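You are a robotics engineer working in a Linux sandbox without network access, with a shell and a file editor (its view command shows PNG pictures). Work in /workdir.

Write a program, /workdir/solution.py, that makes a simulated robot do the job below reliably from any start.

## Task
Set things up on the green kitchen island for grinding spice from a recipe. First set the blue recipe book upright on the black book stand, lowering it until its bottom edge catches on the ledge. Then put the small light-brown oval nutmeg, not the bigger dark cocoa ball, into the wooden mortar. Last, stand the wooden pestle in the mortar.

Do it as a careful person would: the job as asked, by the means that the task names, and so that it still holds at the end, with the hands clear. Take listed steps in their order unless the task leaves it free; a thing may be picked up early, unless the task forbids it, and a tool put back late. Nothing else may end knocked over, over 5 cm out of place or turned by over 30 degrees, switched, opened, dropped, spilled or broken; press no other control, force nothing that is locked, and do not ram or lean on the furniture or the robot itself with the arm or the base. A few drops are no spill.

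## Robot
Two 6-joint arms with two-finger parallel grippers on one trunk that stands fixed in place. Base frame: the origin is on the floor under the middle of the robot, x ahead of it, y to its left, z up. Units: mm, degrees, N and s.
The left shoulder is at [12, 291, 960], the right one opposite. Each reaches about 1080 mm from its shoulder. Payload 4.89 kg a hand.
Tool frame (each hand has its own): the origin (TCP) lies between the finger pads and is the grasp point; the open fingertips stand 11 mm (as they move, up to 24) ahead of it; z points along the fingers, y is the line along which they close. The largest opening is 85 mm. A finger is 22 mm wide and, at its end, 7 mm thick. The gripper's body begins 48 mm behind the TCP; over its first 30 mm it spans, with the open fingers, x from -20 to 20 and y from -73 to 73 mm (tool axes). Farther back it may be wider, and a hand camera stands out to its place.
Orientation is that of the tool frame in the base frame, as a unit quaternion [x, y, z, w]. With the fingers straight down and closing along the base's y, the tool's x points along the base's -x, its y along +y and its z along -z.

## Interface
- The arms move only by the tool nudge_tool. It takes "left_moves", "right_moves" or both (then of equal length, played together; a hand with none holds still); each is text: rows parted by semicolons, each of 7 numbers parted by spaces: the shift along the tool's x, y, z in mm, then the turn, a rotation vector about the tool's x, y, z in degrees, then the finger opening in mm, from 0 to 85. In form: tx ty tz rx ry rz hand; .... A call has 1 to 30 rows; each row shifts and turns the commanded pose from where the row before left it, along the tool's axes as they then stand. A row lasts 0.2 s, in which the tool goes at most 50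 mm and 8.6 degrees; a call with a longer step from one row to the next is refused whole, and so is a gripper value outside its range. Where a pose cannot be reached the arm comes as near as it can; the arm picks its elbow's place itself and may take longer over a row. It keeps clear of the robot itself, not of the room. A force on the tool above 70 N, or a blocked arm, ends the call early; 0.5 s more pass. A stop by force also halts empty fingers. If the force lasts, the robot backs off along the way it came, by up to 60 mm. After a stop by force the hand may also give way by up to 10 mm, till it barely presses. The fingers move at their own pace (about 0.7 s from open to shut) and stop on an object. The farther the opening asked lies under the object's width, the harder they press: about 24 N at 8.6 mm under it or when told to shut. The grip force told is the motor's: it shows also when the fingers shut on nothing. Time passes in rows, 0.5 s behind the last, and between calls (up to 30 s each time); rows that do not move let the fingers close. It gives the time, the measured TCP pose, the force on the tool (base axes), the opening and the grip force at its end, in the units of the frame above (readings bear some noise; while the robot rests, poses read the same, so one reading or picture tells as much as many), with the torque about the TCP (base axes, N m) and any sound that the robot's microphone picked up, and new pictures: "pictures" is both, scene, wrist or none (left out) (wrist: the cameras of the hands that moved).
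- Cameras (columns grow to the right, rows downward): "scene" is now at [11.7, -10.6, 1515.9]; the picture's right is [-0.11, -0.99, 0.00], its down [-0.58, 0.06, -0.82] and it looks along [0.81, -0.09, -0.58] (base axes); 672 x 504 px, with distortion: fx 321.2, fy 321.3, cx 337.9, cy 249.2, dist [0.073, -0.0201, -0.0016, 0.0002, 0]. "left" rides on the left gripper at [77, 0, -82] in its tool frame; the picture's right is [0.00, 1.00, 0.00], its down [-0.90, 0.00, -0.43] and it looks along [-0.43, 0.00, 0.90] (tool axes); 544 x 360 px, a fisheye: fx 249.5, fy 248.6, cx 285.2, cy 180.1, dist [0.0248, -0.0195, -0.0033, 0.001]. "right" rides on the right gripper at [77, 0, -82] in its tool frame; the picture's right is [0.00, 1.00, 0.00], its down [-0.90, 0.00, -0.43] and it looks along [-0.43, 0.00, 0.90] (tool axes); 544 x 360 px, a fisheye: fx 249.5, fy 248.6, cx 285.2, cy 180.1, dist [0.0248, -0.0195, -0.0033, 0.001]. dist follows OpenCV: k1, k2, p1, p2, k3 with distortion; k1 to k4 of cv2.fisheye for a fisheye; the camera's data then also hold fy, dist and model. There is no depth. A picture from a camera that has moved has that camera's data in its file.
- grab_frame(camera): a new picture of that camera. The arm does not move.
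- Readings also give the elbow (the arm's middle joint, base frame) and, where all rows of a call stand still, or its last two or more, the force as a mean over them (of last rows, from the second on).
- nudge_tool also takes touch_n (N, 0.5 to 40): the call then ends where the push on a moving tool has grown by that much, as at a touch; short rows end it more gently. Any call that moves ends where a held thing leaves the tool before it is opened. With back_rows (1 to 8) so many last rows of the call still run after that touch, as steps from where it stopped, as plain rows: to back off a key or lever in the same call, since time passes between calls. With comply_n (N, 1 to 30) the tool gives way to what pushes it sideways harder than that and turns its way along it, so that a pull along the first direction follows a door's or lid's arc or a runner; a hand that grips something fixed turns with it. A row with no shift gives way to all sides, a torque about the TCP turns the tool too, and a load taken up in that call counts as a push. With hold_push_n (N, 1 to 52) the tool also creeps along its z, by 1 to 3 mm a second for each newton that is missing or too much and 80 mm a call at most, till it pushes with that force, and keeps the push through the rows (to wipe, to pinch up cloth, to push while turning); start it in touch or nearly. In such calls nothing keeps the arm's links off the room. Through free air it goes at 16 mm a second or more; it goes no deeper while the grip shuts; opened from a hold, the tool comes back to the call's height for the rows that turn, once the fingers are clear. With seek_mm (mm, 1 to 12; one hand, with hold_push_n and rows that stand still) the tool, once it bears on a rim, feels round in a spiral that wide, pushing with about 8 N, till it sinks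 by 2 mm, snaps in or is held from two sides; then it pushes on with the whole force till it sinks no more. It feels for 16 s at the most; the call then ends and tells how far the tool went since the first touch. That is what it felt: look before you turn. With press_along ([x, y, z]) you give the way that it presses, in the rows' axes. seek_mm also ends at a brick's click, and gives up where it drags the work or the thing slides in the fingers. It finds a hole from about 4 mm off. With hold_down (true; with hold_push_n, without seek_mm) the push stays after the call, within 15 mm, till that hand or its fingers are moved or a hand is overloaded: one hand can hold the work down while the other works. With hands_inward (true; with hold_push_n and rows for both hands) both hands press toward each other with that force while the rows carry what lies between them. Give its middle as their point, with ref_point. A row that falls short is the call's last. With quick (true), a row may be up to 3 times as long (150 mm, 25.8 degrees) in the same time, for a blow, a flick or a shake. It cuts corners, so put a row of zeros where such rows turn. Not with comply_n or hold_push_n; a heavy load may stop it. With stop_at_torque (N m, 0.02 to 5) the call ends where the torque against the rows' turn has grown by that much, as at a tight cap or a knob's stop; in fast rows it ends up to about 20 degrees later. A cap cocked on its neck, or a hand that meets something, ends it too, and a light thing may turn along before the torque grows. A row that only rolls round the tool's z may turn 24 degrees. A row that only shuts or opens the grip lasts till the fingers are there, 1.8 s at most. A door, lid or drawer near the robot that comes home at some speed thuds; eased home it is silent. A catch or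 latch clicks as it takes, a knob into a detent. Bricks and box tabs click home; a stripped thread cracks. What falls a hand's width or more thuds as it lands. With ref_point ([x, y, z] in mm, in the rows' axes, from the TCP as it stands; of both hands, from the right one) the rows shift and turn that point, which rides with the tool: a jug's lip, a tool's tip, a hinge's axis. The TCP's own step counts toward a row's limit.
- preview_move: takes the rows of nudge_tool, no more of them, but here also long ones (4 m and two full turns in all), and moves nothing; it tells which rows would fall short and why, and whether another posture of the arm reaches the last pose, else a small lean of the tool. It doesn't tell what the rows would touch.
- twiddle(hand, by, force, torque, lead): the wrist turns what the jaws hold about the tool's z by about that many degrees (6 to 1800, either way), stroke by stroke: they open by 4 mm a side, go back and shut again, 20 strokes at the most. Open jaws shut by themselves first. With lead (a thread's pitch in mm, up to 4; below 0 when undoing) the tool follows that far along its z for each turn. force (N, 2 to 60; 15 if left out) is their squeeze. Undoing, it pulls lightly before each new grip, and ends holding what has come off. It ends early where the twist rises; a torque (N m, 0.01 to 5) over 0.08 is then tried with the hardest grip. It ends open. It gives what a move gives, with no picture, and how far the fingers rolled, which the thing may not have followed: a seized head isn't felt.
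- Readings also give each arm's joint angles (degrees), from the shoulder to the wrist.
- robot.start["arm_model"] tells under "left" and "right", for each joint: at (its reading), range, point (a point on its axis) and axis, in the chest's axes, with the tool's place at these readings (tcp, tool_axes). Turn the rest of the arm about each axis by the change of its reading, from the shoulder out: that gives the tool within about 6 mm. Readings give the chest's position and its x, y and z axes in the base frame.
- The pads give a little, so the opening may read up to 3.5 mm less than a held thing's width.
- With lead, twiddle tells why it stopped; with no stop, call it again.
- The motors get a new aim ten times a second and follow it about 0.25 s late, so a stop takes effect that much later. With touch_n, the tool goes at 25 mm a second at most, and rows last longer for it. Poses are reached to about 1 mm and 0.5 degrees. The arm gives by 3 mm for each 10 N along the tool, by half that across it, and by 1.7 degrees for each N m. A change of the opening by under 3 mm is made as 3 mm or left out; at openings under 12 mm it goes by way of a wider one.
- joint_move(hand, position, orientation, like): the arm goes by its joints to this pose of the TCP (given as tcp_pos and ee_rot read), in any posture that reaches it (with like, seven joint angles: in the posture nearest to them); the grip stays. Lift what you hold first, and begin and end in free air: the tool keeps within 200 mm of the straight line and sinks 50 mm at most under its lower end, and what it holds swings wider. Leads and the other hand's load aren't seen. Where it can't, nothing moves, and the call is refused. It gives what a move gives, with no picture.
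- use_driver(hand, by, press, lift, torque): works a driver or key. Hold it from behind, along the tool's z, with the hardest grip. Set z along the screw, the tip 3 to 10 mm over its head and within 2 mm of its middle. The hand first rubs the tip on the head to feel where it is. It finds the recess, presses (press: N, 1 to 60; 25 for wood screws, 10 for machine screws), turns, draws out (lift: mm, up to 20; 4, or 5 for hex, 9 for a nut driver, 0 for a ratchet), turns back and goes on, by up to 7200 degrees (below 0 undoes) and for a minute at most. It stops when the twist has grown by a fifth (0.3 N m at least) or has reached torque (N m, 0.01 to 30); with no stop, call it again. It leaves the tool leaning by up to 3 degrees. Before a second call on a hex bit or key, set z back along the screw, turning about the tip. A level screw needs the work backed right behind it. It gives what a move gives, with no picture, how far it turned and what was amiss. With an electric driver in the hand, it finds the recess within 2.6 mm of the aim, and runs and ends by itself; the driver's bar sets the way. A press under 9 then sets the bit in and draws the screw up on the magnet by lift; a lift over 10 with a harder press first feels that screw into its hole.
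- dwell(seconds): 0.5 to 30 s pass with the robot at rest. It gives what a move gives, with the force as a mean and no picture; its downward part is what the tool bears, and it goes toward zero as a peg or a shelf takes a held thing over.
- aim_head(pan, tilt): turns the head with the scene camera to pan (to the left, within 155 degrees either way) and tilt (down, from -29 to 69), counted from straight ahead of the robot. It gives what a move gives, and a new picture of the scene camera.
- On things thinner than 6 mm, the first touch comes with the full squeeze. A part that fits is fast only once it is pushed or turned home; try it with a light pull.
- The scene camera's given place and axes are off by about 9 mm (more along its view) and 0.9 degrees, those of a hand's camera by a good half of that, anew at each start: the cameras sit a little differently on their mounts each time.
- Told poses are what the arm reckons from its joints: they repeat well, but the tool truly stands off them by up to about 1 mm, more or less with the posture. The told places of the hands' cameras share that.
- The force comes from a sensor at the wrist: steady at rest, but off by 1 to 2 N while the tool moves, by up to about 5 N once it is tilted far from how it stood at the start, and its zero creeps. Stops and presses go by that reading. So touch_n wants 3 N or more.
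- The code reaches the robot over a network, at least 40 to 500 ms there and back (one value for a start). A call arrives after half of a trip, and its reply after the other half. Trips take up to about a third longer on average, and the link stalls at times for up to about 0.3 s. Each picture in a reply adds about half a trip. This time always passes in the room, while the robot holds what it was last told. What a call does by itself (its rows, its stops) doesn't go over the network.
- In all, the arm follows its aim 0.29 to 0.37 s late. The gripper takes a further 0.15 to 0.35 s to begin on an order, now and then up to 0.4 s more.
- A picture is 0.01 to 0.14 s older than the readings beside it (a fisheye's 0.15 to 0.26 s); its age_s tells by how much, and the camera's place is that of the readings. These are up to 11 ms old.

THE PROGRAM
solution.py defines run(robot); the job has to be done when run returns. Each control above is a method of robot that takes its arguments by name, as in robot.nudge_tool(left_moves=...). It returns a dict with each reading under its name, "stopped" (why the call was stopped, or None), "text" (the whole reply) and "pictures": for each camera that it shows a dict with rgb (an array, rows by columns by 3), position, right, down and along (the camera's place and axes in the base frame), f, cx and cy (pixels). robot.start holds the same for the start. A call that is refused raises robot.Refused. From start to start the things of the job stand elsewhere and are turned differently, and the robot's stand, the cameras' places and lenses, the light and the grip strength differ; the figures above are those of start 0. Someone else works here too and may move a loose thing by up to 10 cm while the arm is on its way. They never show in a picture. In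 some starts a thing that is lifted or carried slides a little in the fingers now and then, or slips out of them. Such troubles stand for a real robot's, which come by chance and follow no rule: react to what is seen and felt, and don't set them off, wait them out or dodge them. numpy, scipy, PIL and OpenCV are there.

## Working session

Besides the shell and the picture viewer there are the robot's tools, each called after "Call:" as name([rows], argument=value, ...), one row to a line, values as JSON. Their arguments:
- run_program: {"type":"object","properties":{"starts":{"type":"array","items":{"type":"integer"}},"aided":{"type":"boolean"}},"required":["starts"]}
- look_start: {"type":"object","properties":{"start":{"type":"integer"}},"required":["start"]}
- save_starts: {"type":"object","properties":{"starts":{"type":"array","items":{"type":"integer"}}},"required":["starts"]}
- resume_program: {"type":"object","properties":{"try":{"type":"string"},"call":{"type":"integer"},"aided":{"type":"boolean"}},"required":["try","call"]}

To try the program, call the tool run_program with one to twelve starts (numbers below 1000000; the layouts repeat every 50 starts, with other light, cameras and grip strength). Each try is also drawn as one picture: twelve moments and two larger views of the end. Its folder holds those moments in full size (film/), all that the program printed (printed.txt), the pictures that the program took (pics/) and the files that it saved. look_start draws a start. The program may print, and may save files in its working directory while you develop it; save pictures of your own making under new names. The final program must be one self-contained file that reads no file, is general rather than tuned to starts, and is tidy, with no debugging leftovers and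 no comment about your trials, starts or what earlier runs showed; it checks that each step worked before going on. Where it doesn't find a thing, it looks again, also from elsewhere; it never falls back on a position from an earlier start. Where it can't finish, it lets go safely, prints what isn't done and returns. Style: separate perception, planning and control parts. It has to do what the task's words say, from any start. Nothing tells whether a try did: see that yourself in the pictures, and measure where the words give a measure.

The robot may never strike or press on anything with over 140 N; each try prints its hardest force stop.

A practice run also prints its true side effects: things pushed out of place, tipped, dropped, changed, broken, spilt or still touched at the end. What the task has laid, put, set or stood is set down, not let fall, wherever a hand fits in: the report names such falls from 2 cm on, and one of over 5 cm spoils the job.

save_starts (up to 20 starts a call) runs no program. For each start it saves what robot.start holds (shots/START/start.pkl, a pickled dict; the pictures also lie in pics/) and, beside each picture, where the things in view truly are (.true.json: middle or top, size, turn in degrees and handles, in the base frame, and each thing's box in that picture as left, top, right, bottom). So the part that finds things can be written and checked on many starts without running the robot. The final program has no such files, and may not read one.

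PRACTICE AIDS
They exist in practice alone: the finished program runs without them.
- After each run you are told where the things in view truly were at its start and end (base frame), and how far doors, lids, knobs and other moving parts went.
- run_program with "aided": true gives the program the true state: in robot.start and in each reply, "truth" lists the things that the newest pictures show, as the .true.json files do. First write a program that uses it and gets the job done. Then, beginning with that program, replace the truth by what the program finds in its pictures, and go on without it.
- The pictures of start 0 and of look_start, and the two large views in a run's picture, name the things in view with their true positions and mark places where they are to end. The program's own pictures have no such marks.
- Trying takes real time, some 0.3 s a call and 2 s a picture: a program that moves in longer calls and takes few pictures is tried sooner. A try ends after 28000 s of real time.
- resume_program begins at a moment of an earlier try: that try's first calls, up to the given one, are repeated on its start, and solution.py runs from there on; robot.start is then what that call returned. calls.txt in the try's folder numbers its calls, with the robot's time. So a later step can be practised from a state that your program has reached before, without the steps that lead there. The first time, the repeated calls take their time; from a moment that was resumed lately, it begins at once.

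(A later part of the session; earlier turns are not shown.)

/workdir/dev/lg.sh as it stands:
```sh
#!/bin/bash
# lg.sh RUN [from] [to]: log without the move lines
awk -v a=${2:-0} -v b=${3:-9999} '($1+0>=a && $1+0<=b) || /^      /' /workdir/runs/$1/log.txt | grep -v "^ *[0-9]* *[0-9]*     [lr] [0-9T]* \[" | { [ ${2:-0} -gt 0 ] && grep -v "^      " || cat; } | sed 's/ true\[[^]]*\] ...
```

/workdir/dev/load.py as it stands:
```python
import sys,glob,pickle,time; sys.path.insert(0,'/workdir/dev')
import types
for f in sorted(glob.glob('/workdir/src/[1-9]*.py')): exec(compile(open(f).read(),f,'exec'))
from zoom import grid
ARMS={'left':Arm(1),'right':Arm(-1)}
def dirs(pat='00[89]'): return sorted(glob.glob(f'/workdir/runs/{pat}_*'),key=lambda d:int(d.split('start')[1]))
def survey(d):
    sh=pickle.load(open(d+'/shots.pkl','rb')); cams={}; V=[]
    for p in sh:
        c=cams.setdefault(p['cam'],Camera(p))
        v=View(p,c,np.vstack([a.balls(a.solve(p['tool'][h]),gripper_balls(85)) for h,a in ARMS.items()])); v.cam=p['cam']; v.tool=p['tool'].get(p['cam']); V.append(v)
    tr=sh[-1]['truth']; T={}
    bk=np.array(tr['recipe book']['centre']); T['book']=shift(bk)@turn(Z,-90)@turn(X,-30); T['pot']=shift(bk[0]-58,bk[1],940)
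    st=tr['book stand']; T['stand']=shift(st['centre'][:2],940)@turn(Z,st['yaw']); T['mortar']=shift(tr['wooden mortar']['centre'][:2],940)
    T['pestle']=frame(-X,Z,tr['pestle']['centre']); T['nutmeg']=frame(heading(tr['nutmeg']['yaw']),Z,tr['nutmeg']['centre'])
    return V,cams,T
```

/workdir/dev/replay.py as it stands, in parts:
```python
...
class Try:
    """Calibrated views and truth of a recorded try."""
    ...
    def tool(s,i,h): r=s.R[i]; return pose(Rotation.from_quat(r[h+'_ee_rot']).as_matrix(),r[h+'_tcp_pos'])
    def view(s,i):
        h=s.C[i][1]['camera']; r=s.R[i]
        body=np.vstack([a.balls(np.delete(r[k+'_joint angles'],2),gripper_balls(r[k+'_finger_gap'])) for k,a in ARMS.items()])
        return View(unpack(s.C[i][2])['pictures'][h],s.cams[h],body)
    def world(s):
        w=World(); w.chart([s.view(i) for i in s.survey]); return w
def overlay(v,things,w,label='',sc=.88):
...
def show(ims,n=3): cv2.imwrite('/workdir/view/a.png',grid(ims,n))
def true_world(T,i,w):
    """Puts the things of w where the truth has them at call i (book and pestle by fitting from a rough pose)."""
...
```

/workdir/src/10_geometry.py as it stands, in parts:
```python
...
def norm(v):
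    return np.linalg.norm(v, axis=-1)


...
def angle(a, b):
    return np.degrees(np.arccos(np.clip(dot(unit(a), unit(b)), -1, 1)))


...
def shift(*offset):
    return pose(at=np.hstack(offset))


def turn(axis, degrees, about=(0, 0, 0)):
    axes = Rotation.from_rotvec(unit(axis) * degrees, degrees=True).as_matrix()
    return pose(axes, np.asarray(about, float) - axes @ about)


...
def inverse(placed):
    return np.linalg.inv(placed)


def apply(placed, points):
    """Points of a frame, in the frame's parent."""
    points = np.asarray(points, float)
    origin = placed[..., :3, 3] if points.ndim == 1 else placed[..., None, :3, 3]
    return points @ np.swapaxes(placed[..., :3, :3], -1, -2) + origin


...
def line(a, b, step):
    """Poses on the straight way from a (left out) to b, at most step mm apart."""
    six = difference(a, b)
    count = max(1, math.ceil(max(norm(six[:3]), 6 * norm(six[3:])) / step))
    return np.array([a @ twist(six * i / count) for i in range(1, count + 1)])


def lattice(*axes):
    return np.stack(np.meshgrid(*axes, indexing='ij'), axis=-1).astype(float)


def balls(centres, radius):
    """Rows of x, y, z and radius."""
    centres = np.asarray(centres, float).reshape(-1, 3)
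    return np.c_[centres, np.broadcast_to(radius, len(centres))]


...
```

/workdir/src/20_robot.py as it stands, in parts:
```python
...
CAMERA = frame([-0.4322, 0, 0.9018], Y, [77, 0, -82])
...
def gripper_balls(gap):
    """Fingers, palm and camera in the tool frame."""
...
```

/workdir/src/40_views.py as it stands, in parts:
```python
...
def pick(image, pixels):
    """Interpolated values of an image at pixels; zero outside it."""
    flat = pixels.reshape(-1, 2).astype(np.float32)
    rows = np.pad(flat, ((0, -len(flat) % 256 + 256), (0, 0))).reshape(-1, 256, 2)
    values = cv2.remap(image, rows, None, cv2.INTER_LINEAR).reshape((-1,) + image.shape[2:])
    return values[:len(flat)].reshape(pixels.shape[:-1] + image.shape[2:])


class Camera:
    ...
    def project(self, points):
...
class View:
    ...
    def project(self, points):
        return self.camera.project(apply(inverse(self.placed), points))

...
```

```bash
cd /workdir; cut -c1-175 runs/016_start13/log.txt | awk '($1>=26 && $1<=58)' | sed 's/ true\[[^]]*\]//; s/  */ /g; s/stopped in row/SIR/'; echo ...; dev/lg.sh 016_start13 100 150
```

```text
 26 59 l 19 [ 399 449 1350] g85.0/85.2 0.0N F[-0.2, 0.0, -0.5] 
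 26 59 chart 0.88/519 0.81/762 0.87/326 0.79/759 0.86/371 0.78/222
 26 59 PICK_UP recipe book
 26 59 grasp right cost60 gap26 at[62 0 94] z[-0.87 0. -0.5 ] phi-60 s-1
 27 75 r 1 [ 399 -450 1349] g26.0/26.4 0.0N F[0.1, -0.2, -0.3] 
 28 80 r 20 [ 706 -531 1169] g26.0/26.4 0.2N F[-2.6, -0.9, 1.0] 
 29 87 l 27 [ 546 -302 1188] g85.0/85.2 0.1N F[-0.2, -0.2, 1.0] 
 31 87 locate recipe book v2 True [0.68/199] err[ 2 2 -1] yaw-90.0 tilt12 up29
 32 94 r 24T [ 686 -450 1129] g26.0/26.4 0.1N F[-2.2, -1.5, 1.1] 
 33 96 r 1 [ 684 -450 1130] g0.00/16.0 38.9N F[-5.5, -1.9, 2.7] 
 34 98 r 7 [ 679 -450 1154] g0.00/16.0 39.1N F[-2.7, -1.4, -2.4] 
 34 98 SET_DOWN recipe book
 34 98 goal at[ 0 -22 122] up12
 35 105 l 27 [ 399 450 1352] g85.0/85.2 0.0N F[-0.4, 0.0, 0.1] 
 36 113 r 30 [ 656 -250 1384] g0.00/16.0 39.1N F[-0.2, -1.3, -2.4] 
 37 118 r 17 [ 743 -69 1307] g0.00/16.0 38.8N F[-0.3, -2.1, -0.6] 
 38 123 l 14 [ 664 263 1327] g85.0/85.2 0.1N F[-1.3, 1.7, -0.2] 
 40 123 locate book stand v2 True [0.54/97 s0.53/97] err[2 4 0] yaw-161.0 tilt0 up0
 40 123 follow [0.18/185 0.82/183] [ 1.2 -0.5 6. 0.4 9.9 -0.3] err[3 0 1] yaw-159.0 tilt6
 40 123 PASS_OVER recipe book
 40 123 pass left cost29 gap40 at[-24 0 94] z[-0.71 0. -0.71] phi-45 s1
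 41 133 r 19 [ 486 73 1228] g0.00/16.0 38.5N F[-1.5, -2.3, -1.3] 
 42 135 l 1 [ 664 263 1327] g40.0/40.0 0.0N F[-1.2, 1.6, -0.1] 
 43 139 l 11 [ 428 226 1268] g40.0/40.0 0.0N F[-0.3, 0.7, 0.4] 
 45 139 follow [0.76/154 0.76/154] [ 0.2 0.1 0.2 0.4 0.1 -0.3] err[3 2 1] yaw-120.0 tilt17
 45 139 pass left cost28 gap40 at[-24 0 94] z[-0.71 0. -0.71] phi-45 s1
 46 147 l 27 [ 500 97 1287] g40.0/40.0 0.0N F[1.3, -3.1, 1.4] 
 47 147 follow [0.74/200 0.74/200] [ 0.1 -0.3 0.1 0.4 0.1 0.4] err[3 1 1] yaw-120.0 tilt17
 48 149 l 24T [ 504 103 1283] g40.0/40.0 0.1N F[3.3, -1.0, 2.2] SIR 5 (left hand): the force on the tool changed by as much as was asked (hand on the other a
 49 151 l 4 [ 500 95 1287] g40.0/40.0 0.1N F[0.8, -2.4, 2.6] 
 49 151 PRINT Trying again: the fingers met something on their way to the recipe book.
 49 151 SET_DOWN recipe book
 49 151 PASS_OVER recipe book
 49 151 pass left cost24 gap40 at[-24 0 94] z[-0.71 0. -0.71] phi-45 s1
 50 161 l 27 [ 400 450 1352] g40.0/40.0 0.1N F[0.4, 0.0, -0.1] 
 51 163 r 5 [ 486 71 1227] g0.00/16.0 39.0N F[-1.5, -2.0, -1.7] 
 52 167 l 13 [ 429 224 1268] g40.0/40.0 0.0N F[-0.5, 0.7, 0.3] 
 54 167 follow [0.76/155 0.75/155] [-0.3 0.2 0.1 0. 0.1 -0.1] err[3 2 1] yaw-120.0 tilt17
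 54 167 pass left cost28 gap40 at[-24 0 94] z[-0.71 0. -0.71] phi-45 s1
 55 175 l 27 [ 500 95 1288] g40.0/40.0 0.0N F[1.5, -3.2, 1.4] 
 56 175 follow [0.74/200 0.75/199] [ 0.3 -0.1 -0. 0.1 0.1 0.2] err[4 2 1] yaw-120.0 tilt17
 57 177 l 24T [ 502 100 1284] g40.0/40.0 0.0N F[1.8, -3.4, 1.2] SIR 4 (left hand): the force on the tool changed by as much as was asked (hand on the other a
 58 179 l 3 [ 500 95 1287] g40.0/40.0 0.1N F[1.8, -3.6, 1.4] 
 58 179 PRINT Trying again: the fingers met something on their way to the recipe book.
 58 179 SET_DOWN recipe book
 58 179 PASS_OVER recipe book
 58 179 pass left cost24 gap40 at[-24 0 94] z[-0.71 0. -0.71] phi-45 s1
...
101 309 follow [0.73/199 0.75/198] [ 0. -0.2 -0.1 -0.1 0. 0. ] err[4 1 1] yaw-119.0 tilt17
103 314 PRINT Trying again: the fingers met something on their way to the book.
103 314 SET_DOWN book
103 314 PASS_OVER book
103 314 pass left cost24 gap40 at[-24 0 94] z[-0.71 0. -0.71] phi-45 s1
108 329 follow [0.74/155 0.74/155] [-0. 0.2 0.1 -0. 0.1 -0.1] err[4 1 2] yaw-119.0 tilt17
108 329 pass left cost28 gap40 at[-24 0 94] z[-0.71 0. -0.71] phi-45 s1
110 336 follow [0.73/199 0.74/199] [ 0.1 -0.3 0.1 0.1 0. 0.2] err[4 1 1] yaw-119.0 tilt17
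115 355 SET_DOWN book
115 355 goal at[ 0 -16 121] up15
119 367 locate stand v2 True [0.74/174] err[ 0 -2 0] yaw-161.0 tilt0 up0
119 367 follow [0.18/145 0.23/144 0.31/155] [ 8.3 1.6 -40.7 -4.5 33.7 -0.8] err[39 -8 37] yaw-162.0 tilt4
119 367 PASS_OVER book
119 367 pass right cost19 gap40 at[62 0 73] z[-0.87 0. -0.5 ] phi-60 s-1
124 389 follow [0.08/168 0.19/172 0.83/143] [-33.4 -2.3 28.9 4.1 -33.6 0.6] err[ 3 -1 -2] yaw-85.0 tilt35
124 389 pass right cost18 gap40 at[62 0 73] z[-0.87 0. -0.5 ] phi-60 s-1
126 398 follow [0.81/208 0.80/208] [ 0.5 -0.6 -0.1 -0.2 -0.2 0.8] err[ 2 -1 -1] yaw-85.0 tilt35
131 417 PRINT Trying again: the left arm did not get there: it fell short.
131 417 SET_DOWN book
131 417 goal at[ 0 -22 122] up12
135 425 locate stand v2 True [0.58/199 s0.60/200] err[3 0 0] yaw-161.0 tilt0 up0
135 425 follow [0.75/206 0.79/207] [-2.7 -0.3 -0.7 0.5 -0.5 -0.1] err[2 1 1] yaw-122.0 tilt31
135 425 goal at[ 0 -22 122] up12
138 433 locate stand v2 True [0.57/116 s0.62/115] err[4 0 0] yaw-161.0 tilt0 up0
138 433 follow [0.77/176 0.78/176] [ 0.6 -0.3 1.3 -0.1 0.1 0. ] err[ 3 -1 1] yaw-161.0 tilt6
138 433 goal at[ 0 -22 122] up12
142 440 locate stand v2 True [0.50/109 s0.52/106] err[3 0 0] yaw-161.0 tilt0 up0
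142 440 follow [0.80/155 0.79/155] [ 0.2 -0. 0.8 0.1 0.1 0.2] err[ 3 -1 1] yaw-161.0 tilt6
146 448 locate book v2 True [0.56/218 s0.78/287 0.78/287] err[4 0 1] yaw-162.0 tilt7 up25
146 448 PICK_UP nutmeg
146 448 grasp left cost15 gap46 at[16 0 0] z[-1. 0. 0.] phi-90 s1
```

```bash
cd /workdir; grep -h "force\b.*N\|blocked" runs/016_start13/log.txt | grep -v "changed by" | cut -c1-400; dev/lg.sh 016_start18 34 82; cut -c1-175 runs/016_start17/log.txt | awk '($1>=26 && $1<=34)' | sed 's/ true\[[^]]*\]//; s/  */ /g; s/stopped in row/SIR/'
```

```text
130   411     l 14 [ 522   15 1240] g40.0/40.4 0.1N F[0.1, 0.5, -1.0] stopped in row 14 (left hand): the force on the tool passed its limit at 73 N (the readings are from after the stop) (hand on the other arm); the commanded pose is now the measured one
 34 86 SET_DOWN book
 34 86 goal at[ 0 -10 120] up18
 39 104 locate stand v2 True [0.73/156] err[0 1 0] yaw73.0 tilt0 up0
 39 104 follow [0.15/44 0.50/94 0.51/95] [-0.2 0. -0.8 -0.3 0.9 0.1] err[-8 1 22] yaw75.0 tilt3
 39 104 goal at[ 0 -16 121] up15
 42 108 locate stand v2 True [0.66/141] err[0 1 0] yaw73.0 tilt0 up0
 42 108 follow [0.47/109 0.44/103 0.45/104] [-0.6 -0. -0.3 -0.3 0.1 0.1] err[-6 1 24] yaw73.0 tilt3
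 42 108 goal at[ 0 -16 121] up15
 45 111 locate stand v2 True [0.61/152 s0.61/152] err[0 1 0] yaw73.0 tilt0 up0
 45 111 follow [0.44/108 0.42/106 0.48/122] [-0. 0.1 0.2 -0.1 0.2 0.1] err[-7 2 24] yaw73.0 tilt3
 46 115 PRINT Trying again: the book did not come down on the stand as it should.
 46 115 SET_DOWN book
 46 115 goal at[ 0 -16 121] up15
 50 120 locate stand v2 True [0.70/149] err[0 1 0] yaw73.0 tilt0 up0
 50 120 follow [0.44/108 0.45/108 0.48/124] [-0.3 -0.1 -0.1 0.1 0.1 -0.1] err[-6 2 23] yaw73.0 tilt3
 50 120 goal at[ 0 -16 121] up15
 53 122 locate stand v2 True [0.67/153] err[1 0 0] yaw73.0 tilt0 up0
 53 122 follow [0.44/109 0.46/106 0.49/123] [ 0.3 -0.1 0.1 -0.1 0.3 -0. ] err[-6 2 23] yaw72.0 tilt3
 54 125 PRINT Trying again: the book did not come down on the stand as it should.
 54 125 SET_DOWN book
 54 125 goal at[ 0 -16 121] up15
 58 129 locate stand v2 True [0.65/154] err[0 0 0] yaw73.0 tilt0 up0
 58 129 follow [0.45/111 0.46/105 0.44/101] [-0.4 -0.1 -1.2 -0. -0.1 0.1] err[-7 2 25] yaw72.0 tilt3
 58 129 goal at[ 0 -16 121] up15
 61 132 locate stand v2 True [0.65/153] err[0 0 0] yaw73.0 tilt0 up0
 61 132 follow [0.45/109 0.46/107 0.49/124] [-0.2 -0.1 -0.2 -0. 0.2 0.1] err[-6 2 25] yaw73.0 tilt3
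 62 135 PRINT Trying again: the book did not come down on the stand as it should.
 62 135 SET_DOWN book
 62 135 goal at[ 0 -16 121] up15
 66 139 locate stand v2 True [0.62/155] err[0 0 0] yaw73.0 tilt0 up0
 66 139 follow [0.44/110 0.44/108 0.49/127] [ 0.1 -0.1 -0.4 -0. 0. 0.2] err[-6 2 25] yaw73.0 tilt3
 66 139 goal at[ 0 -16 121] up15
 69 142 locate stand v2 True [0.68/151] err[0 0 0] yaw73.0 tilt0 up0
 69 142 follow [0.43/106 0.45/106 0.47/125] [-0.2 -0.1 -0.2 0.1 0.1 -0. ] err[-7 2 25] yaw73.0 tilt3
 70 145 PRINT Trying again: the book did not come down on the stand as it should.
 70 145 SET_DOWN book
 70 145 goal at[ 0 -16 121] up15
 74 149 locate stand v2 True [0.68/153] err[0 0 0] yaw73.0 tilt0 up0
 74 149 follow [0.43/110 0.45/106 0.49/128] [-0. -0.1 -0.1 0. 0.1 0. ] err[-6 2 26] yaw73.0 tilt3
 74 149 goal at[ 0 -16 121] up15
 77 152 locate stand v2 True [0.66/153] err[0 0 0] yaw73.0 tilt0 up0
 77 152 follow [0.44/109 0.47/104 0.56/131] [ 0.6 1.6 26.7 0.8 0.2 0.1] err[-1 0 0] yaw73.0 tilt3
 81 158 locate book v2 True [0.17/207 s0.62/194 0.73/216] err[-1 -2 0] yaw73.0 tilt6 up25
 81 158 PICK_UP nutmeg
 81 158 grasp left cost17 gap46 at[16 0 0] z[-1. 0. 0.] phi-90 s-1
 26 57 l 19 [ 400 449 1351] g85.0/85.2 0.0N F[0.4, -0.1, 0.2] 
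 26 57 chart 0.88/501 0.73/761 0.85/361 0.71/921 0.86/391 0.90/252
 26 57 PICK_UP recipe book
 26 57 grasp left cost48 gap26 at[-62 0 84] z[ 0.87 0. -0.5 ] phi60 s1
 27 73 l 1 [ 400 449 1351] g26.0/26.4 0.0N F[0.3, -0.3, -0.2] 
 28 78 l 23 [ 698 -152 1158] g26.0/26.4 0.1N F[1.2, 1.2, -0.4] 
 29 82 r 11 [ 587 -391 1203] g85.0/85.2 0.0N F[0.5, 1.3, -0.4] 
 31 82 locate recipe book v2 True [0.59/197 s0.59/197] err[ 0 -1 0] yaw-90.0 tilt12 up28
 32 91 l 23T [ 683 -217 1128] g26.0/26.4 0.1N F[1.2, 0.9, 0.6] SIR 22 (left hand): the force on the tool changed by as much as was asked; the commanded pose 
 33 94 l 12 [ 702 -151 1160] g26.0/26.4 0.1N F[1.1, 1.5, -0.8] 
 33 94 PRINT Trying again: the fingers met something on their way to the recipe book.
```

```bash
cd /workdir/dev; python - <<'EOF'
from replay import *
ims=[]
T=Try('016_start18'); w=T.world(); true_world(T,42,w); b=T.truths[42]['recipe book']; w.book.placed=shift(b['centre'])@turn(Z,b['yaw'])@turn(X,-15)
ims+=[overlay(T.view(i),[w.book],w,f'18 {i}') for i in (41,42)]
T=Try('016_start13'); w=T.world(); b=T.truths[119]['recipe book']; print(b); w.book.placed=shift(b['centre'])@turn(Z,b['yaw'])@turn(X,-14)
ims+=[overlay(T.view(i),[w.book],w,f'13 {i}') for i in (118,119)]
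ims+=[overlay(T.view(i),[],w,f'13 {i}') for i in (47,126)]
show(ims)
np.set_printoptions(suppress=True,precision=0)
for i in (48,130):
    r=T.R[i]; B={k:a.balls(np.delete(r[k+'_joint angles'],2),gripper_balls(r[k+'_finger_gap'])) for k,a in ARMS.items()}
    D=cdist(B['left'][:,:3],B['right'][:,:3])-B['left'][:,3:]-B['right'][:,3]; a,b=np.unravel_index(D.argmin(),D.shape); print(i,D.min(),a,b,B['left'][a],B['right'][b], 'n',len(B['left']))
    print(np.round(inverse(T.tool(i,'right'))@T.tool(i,'left'),2).tolist(), r['left_joint angles'], r['right_joint angles'])
EOF
```

```text
{'name': 'recipe book', 'centre': [727.0, 3.0, 1185.0], 'size': [160.0, 86.0, 224.0], 'yaw': -162.0, 'tilt': 4, 'foot_top_z': [1068.0, 1302.0]}
48 32.558820300249096 37 37 [ 468.   43. 1354.   39.] [ 439.   -9. 1261.   39.] n 144
[[-0.9, -0.01, 0.44, -64.14], [-0.0, -1.0, -0.02, 0.08], [0.44, -0.02, 0.9, 15.02], [0.0, 0.0, 0.0, 1.0]] [39.1, 12.1, 0.0, 64.1, 68.3, 134.1, -78.2] [25.1, 1.9, 0.0, 113.4, 181.7, 57.1, -12.8]
130 27.08254023634585 38 37 [ 530.  -25. 1358.   39.] [ 531. -124. 1324.   39.] n 144
[[-0.98, -0.01, 0.22, -74.82], [0.01, -1.0, 0.01, 2.02], [0.22, 0.01, 0.98, 45.04], [0.0, 0.0, 0.0, 1.0]] [33.9, 30.3, 0.0, 34.6, 50.7, 103.2, -54.1] [10.1, 3.1, 0.0, 78.6, 83.9, 58.4, -78.8]
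```

View /workdir/view/a.png

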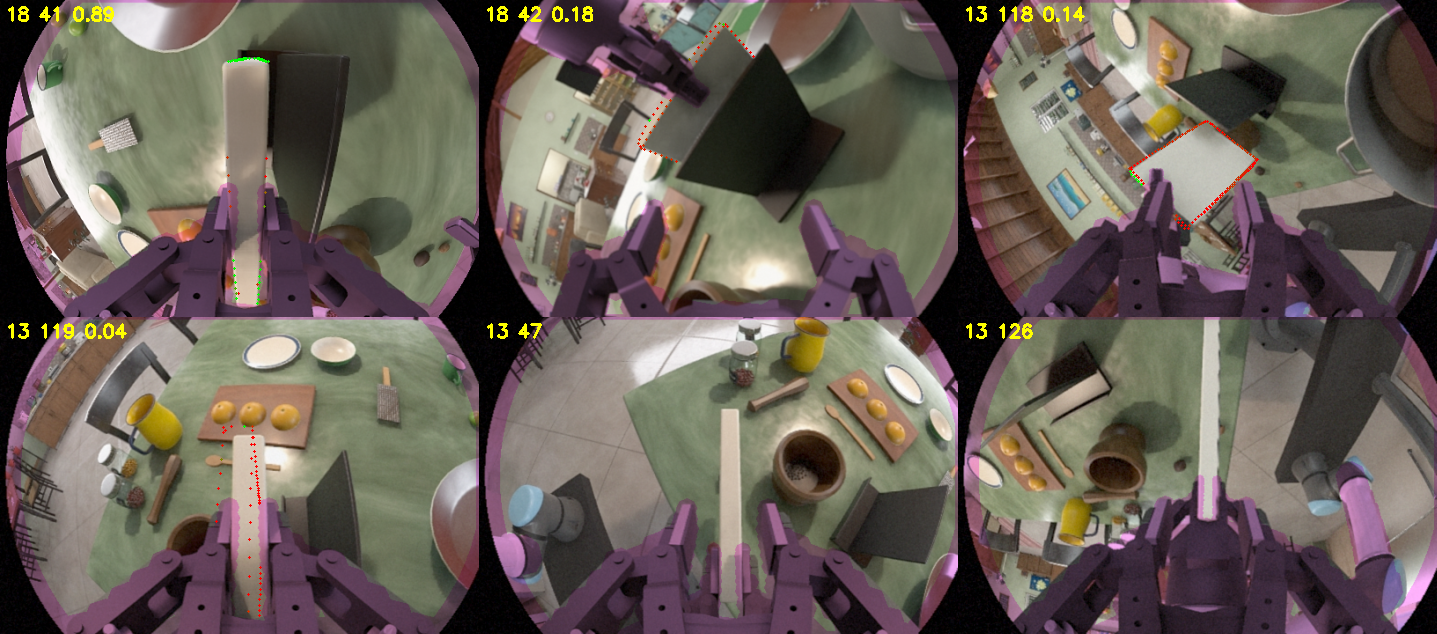

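```bash
cd /workdir/dev; python - <<'EOF'
from replay import *
T=Try('016_start13')
np.set_printoptions(suppress=True,precision=0,linewidth=160)
for i in (47,48,57,66,111,112,127,128,129,130):
    r=T.R[i]; B={k:a.balls(np.delete(r[k+'_joint angles'],2),gripper_balls(r[k+'_finger_gap'])) for k,a in ARMS.items()}
    D=cdist(B['left'][:,:3],B['right'][:,:3])-B['left'][:,3:]-B['right'][:,3]
    o=np.dstack(np.unravel_index(np.argsort(D.ravel()),D.shape))[0]
    print(i,T.C[i][0],[(int(a),int(b),int(D[a,b])) for a,b in o[:3]],'links',[(int(a),int(b),int(D[a,b])) for a,b in o if min(a,b)<34][:3], (inverse(T.tool(i,'right'))@T.tool(i,'left'))[:3,3], r['left_wrist_force'],r['left_torque'],r['right_wrist_force'],r['right_torque'])
EOF
grep -n "^1\(11\|12\|27\|28\|29\|30\|31\) " ../runs/016_start13/log.txt | cut -c1-130; ls ../runs/016_start13/film
```

```text
47 grab_frame [(37, 37, 30), (37, 38, 36), (93, 42, 37)] links [(38, 30, 53), (39, 30, 53), (30, 30, 55)] [-65.   1.   5.] [1.3, -3.1, 1.4] [0.21, 0.25, 0.32] [-1.6, -2.1, -1.1] [-0.26, 0.21, -0.03]
48 nudge_tool [(37, 37, 32), (93, 42, 36), (42, 93, 37)] links [(30, 39, 58), (39, 30, 58), (30, 30, 58)] [-64.   0.  15.] [3.3, -1.0, 2.2] [0.11, 0.34, 0.36] [-3.0, -4.4, -2.1] [-0.03, 0.02, 0.02]
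57 nudge_tool [(37, 37, 31), (93, 42, 35), (42, 93, 35)] links [(39, 30, 57), (38, 30, 57), (30, 30, 57)] [-64.   0.  11.] [1.8, -3.4, 1.2] [0.26, 0.26, 0.39] [-1.3, -1.9, -1.7] [-0.25, 0.17, -0.02]
66 nudge_tool [(37, 37, 32), (42, 93, 36), (93, 42, 36)] links [(39, 30, 58), (38, 30, 58), (30, 39, 58)] [-64.   0.  13.] [1.8, -2.8, 2.1] [0.17, 0.3, 0.36] [-2.1, -2.7, -2.2] [-0.16, 0.11, -0.02]
111 nudge_tool [(37, 128, 17), (37, 77, 17), (37, 108, 22)] links [(30, 37, 26), (30, 38, 36), (29, 37, 37)] [-28.  -3.  88.] [0.7, -2.9, 1.5] [0.16, 0.14, 0.24] [-1.6, -2.3, -1.6] [-0.23, 0.16, -0.03]
112 nudge_tool [(37, 77, 17), (37, 128, 17), (37, 57, 22)] links [(30, 37, 26), (30, 38, 36), (29, 37, 36)] [-28.  -1.  88.] [-1.2, -1.8, 1.7] [0.16, 0.2, 0.34] [0.8, -2.7, -1.8] [-0.23, 0.13, -0.34]
127 nudge_tool [(39, 37, 27), (30, 37, 28), (38, 37, 28)] links [(30, 37, 28), (30, 38, 30), (29, 38, 37)] [-65.   2.  65.] [0.3, -0.8, -2.4] [0.33, 0.02, 0.03] [-0.7, -0.4, -0.1] [0.02, -0.07, -0.05]
128 nudge_tool [(39, 37, 27), (30, 37, 28), (38, 37, 28)] links [(30, 37, 28), (30, 38, 30), (29, 38, 37)] [-65.   0.  65.] [2.6, -0.3, -3.2] [0.34, -0.1, 0.07] [-3.6, -0.9, 0.5] [0.1, 0.06, 0.15]
129 nudge_tool [(39, 37, 27), (30, 37, 28), (38, 37, 28)] links [(30, 37, 28), (30, 38, 30), (29, 38, 37)] [-65.   2.  63.] [0.5, -0.7, 0.3] [0.11, 0.06, 0.04] [-0.7, 0.0, -0.3] [-0.04, -0.09, -0.05]
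130 nudge_tool [(38, 37, 27), (37, 37, 29), (39, 37, 30)] links [(30, 38, 31), (30, 37, 34), (30, 39, 34)] [-75.   2.  45.] [0.1, 0.5, -1.0] [0.11, 0.0, -0.03] [0.0, -4.2, -1.4] [0.27, 0.0, -0.03]
140:111   343     l 23T [ 532  151 1224] g40.0/40.0 0.1N F[0.7, -2.9, 1.5] 
141:112   345     l 1 [ 532  151 1224] g0.00/16.0 38.7N F[-1.2, -1.8, 1.7] 
160:127   404     r 23T [ 520  -63 1211] g40.0/40.4 0.0N F[-0.7, -0.4, -0.1] 
161:128   406     r 1 [ 520  -63 1211] g0.00/16.0 39.0N F[-3.6, -0.9, 0.5] 
162:129   408     l 1 [ 515   24 1183] g40.0/40.4 0.0N F[0.5, -0.7, 0.3] 
163:130   411     l 14 [ 522   15 1240] g40.0/40.4 0.1N F[0.1, 0.5, -1.0] stopped in row 14 (left hand): the force on the tool pas
164:131   417     l 24 [ 399  452 1338] g40.0/40.4 0.0N F[-0.5, -0.3, 0.0] 
165:131   417 PRINT Trying again: the left arm did not get there: it fell short.
166:131   417 SET_DOWN recipe book
167:131   417   goal at[  0 -22 122] up12
00_0s.png
01_30s.png
02_53s.png
03_87s.png
04_123s.png
05_161s.png
06_215s.png
07_255s.png
08_323s.png
09_408s.png
10_484s.png
11_595s.png
```

```bash
cd /workdir/dev; python - <<'EOF'
from replay import *
im=cv2.imread('/workdir/runs/016_start13/film/09_408s.png'); print(im.shape)
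T=Try('016_start13'); ims=[cv2.resize(im,(960,720))]
for i in (44,45,123,124):
    v=T.view(i); ims.append(overlay(v,[],None,str(i),1.0))
a=np.vstack([np.hstack(ims[1:3]),np.hstack(ims[3:5])]); cv2.imwrite('/workdir/view/a.png',np.hstack([ims[0][:,100:700],a]))
np.set_printoptions(suppress=True,precision=2,linewidth=160)
for i,j in ((47,48),(56,57),(65,66),(74,75),(83,84),(92,93),(101,102)):
    out=[]
    for h in ARMS:
        R=T.tool(j,'right'); F=np.subtract(T.R[j][h+'_wrist_force'],T.R[i][h+'_wrist_force']); M=np.subtract(T.R[j][h+'_torque'],T.R[i][h+'_torque'])*1000
        p=T.tool(j,h)[:3,3]+np.cross(F,M)/(F@F); out+=[R[:3,:3].T@F,apply(inverse(R),p).round()]
    print(*out)
EOF
```

```text
(400, 640, 3)
[-1.7  -0.68  2.38] [-100.   -9.  -13.] [ 1.84  0.06 -2.2 ] [-79.  23. -65.]
[ 0.19 -0.36  0.04] [-102.  -41. -184.] [0.23 0.09 0.26] [-12.  58. -11.]
[-0.55  0.52  0.35] [-89.  27. -64.] [ 1.16  0.55 -0.28] [-24.   2. -96.]
[-0.49 -0.81 -0.43] [-110.   56.  -43.] [0.72 0.04 0.35] [ 41.  19. -86.]
[-0.22 -0.41  0.89] [-124.  -11.   -7.] [0.04 0.1  0.2 ] [-30.  80. -33.]
[-0.59  0.2   0.16] [-85. -19. -40.] [ 0.53 -0.08 -0.61] [-62.  24. -57.]
[ 0.35 -0.46 -0.09] [-97.  -8. -81.] [ 0.08 -0.37 -0.24] [-28.  39. -69.]
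```

View /workdir/view/a.png

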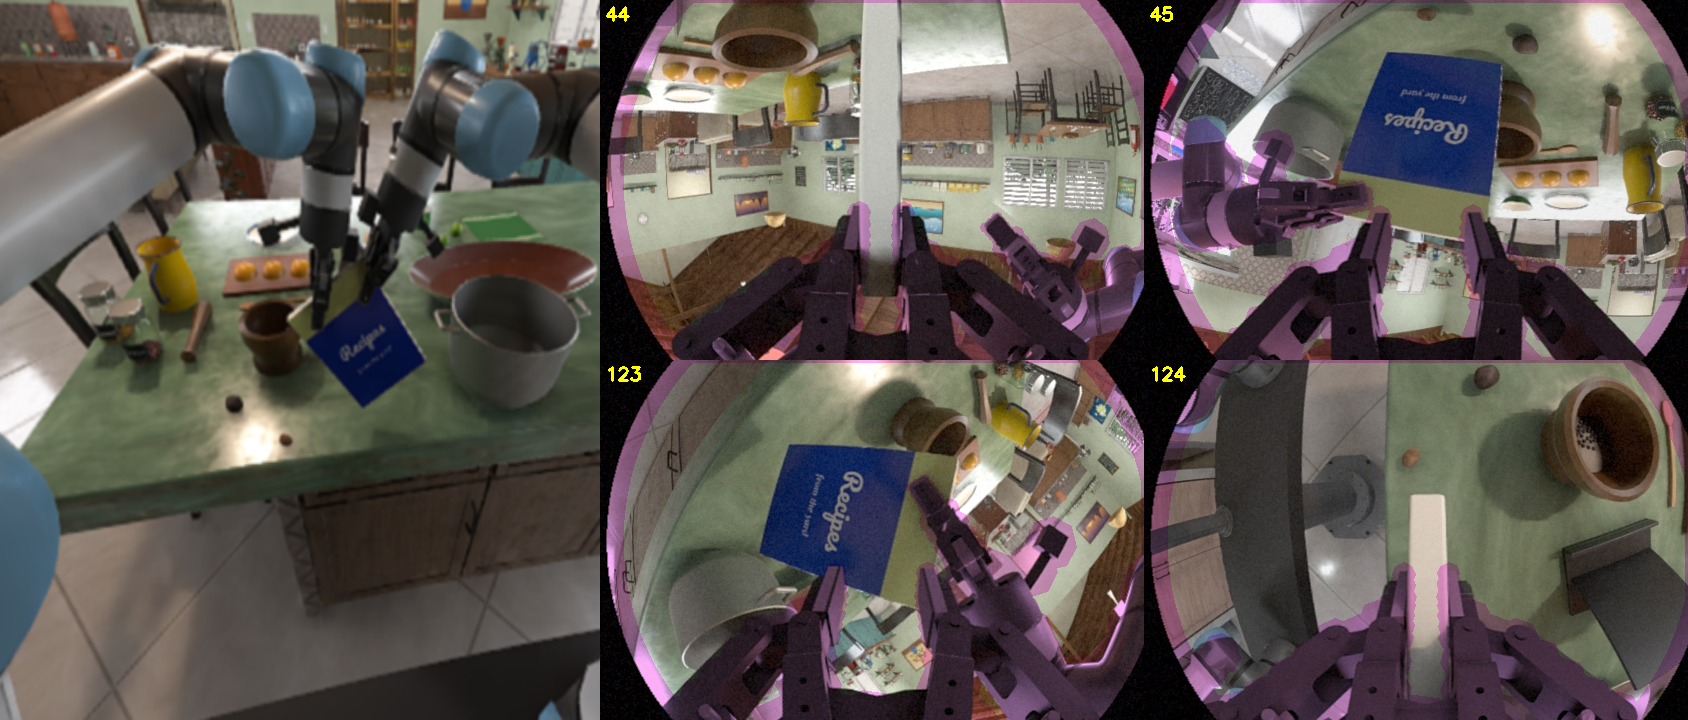

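```bash
cd /workdir/dev; cat > t14.py <<'EOF'
from replay import *
cand=[]
for d in ('016_start13','016_start12','016_start9','015_start4','016_start2'):
    T=Try(d)
    for i in T.shots:
        h=T.C[i][1]['camera']; o='left' if h=='right' else 'right'; O=T.tool(i,o); eye=apply(T.tool(i,h),CAMERA[:3,3]); e=apply(inverse(O),eye)-[0,0,-150]
        c=apply(inverse(T.tool(i,h)@CAMERA),apply(O,[-30,0,-170]))
        if angle(c,Z)<45 and norm(e)<520: cand.append((min(angle(e,Y),angle(e,-Y))+norm(e)/30,d,i,o,'y',T)); cand.append((angle(e,-X)+norm(e)/30,d,i,o,'x',T))
ims=[]
for ax,n in (('y',6),('x',2)):
  last=None
  for c,d,i,o,_,T in sorted([c for c in cand if c[4]==ax],key=lambda c:c[0]):
    if last is not None and abs(c-last)<1: continue
    last=c; v=T.view(i); O=T.tool(i,o); r=T.R[i]
    g=lattice(np.arange(-350,40,1.),np.arange(-160,160,1.))
    P=np.dstack([g[...,1],0*g[...,0],g[...,0]]) if ax=='y' else np.dstack([-50+0*g[...,0],g[...,1],g[...,0]])
    px=v.project(apply(O,P)); im=pick(v.rgb,px)[:,:,::-1]; im=np.ascontiguousarray((255*(im/255)**.55).astype(np.uint8))
    for x in range(-150,151,50): cv2.line(im,(x+160,0),(x+160,390),(0,200,0) if x else (0,0,255),1)
    for z in range(-300,1,50): cv2.line(im,(0,z+350),(320,z+350),(0,200,0),1)
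    cv2.putText(im,f'{d[4:]} {i} {o[0]} {ax} {c:.0f}',(5,20),0,.5,(0,255,255),2); ims.append(im); n-=1
    if not n: break
show(ims,4)
EOF
python t14.py
```

```text
(no output)
```

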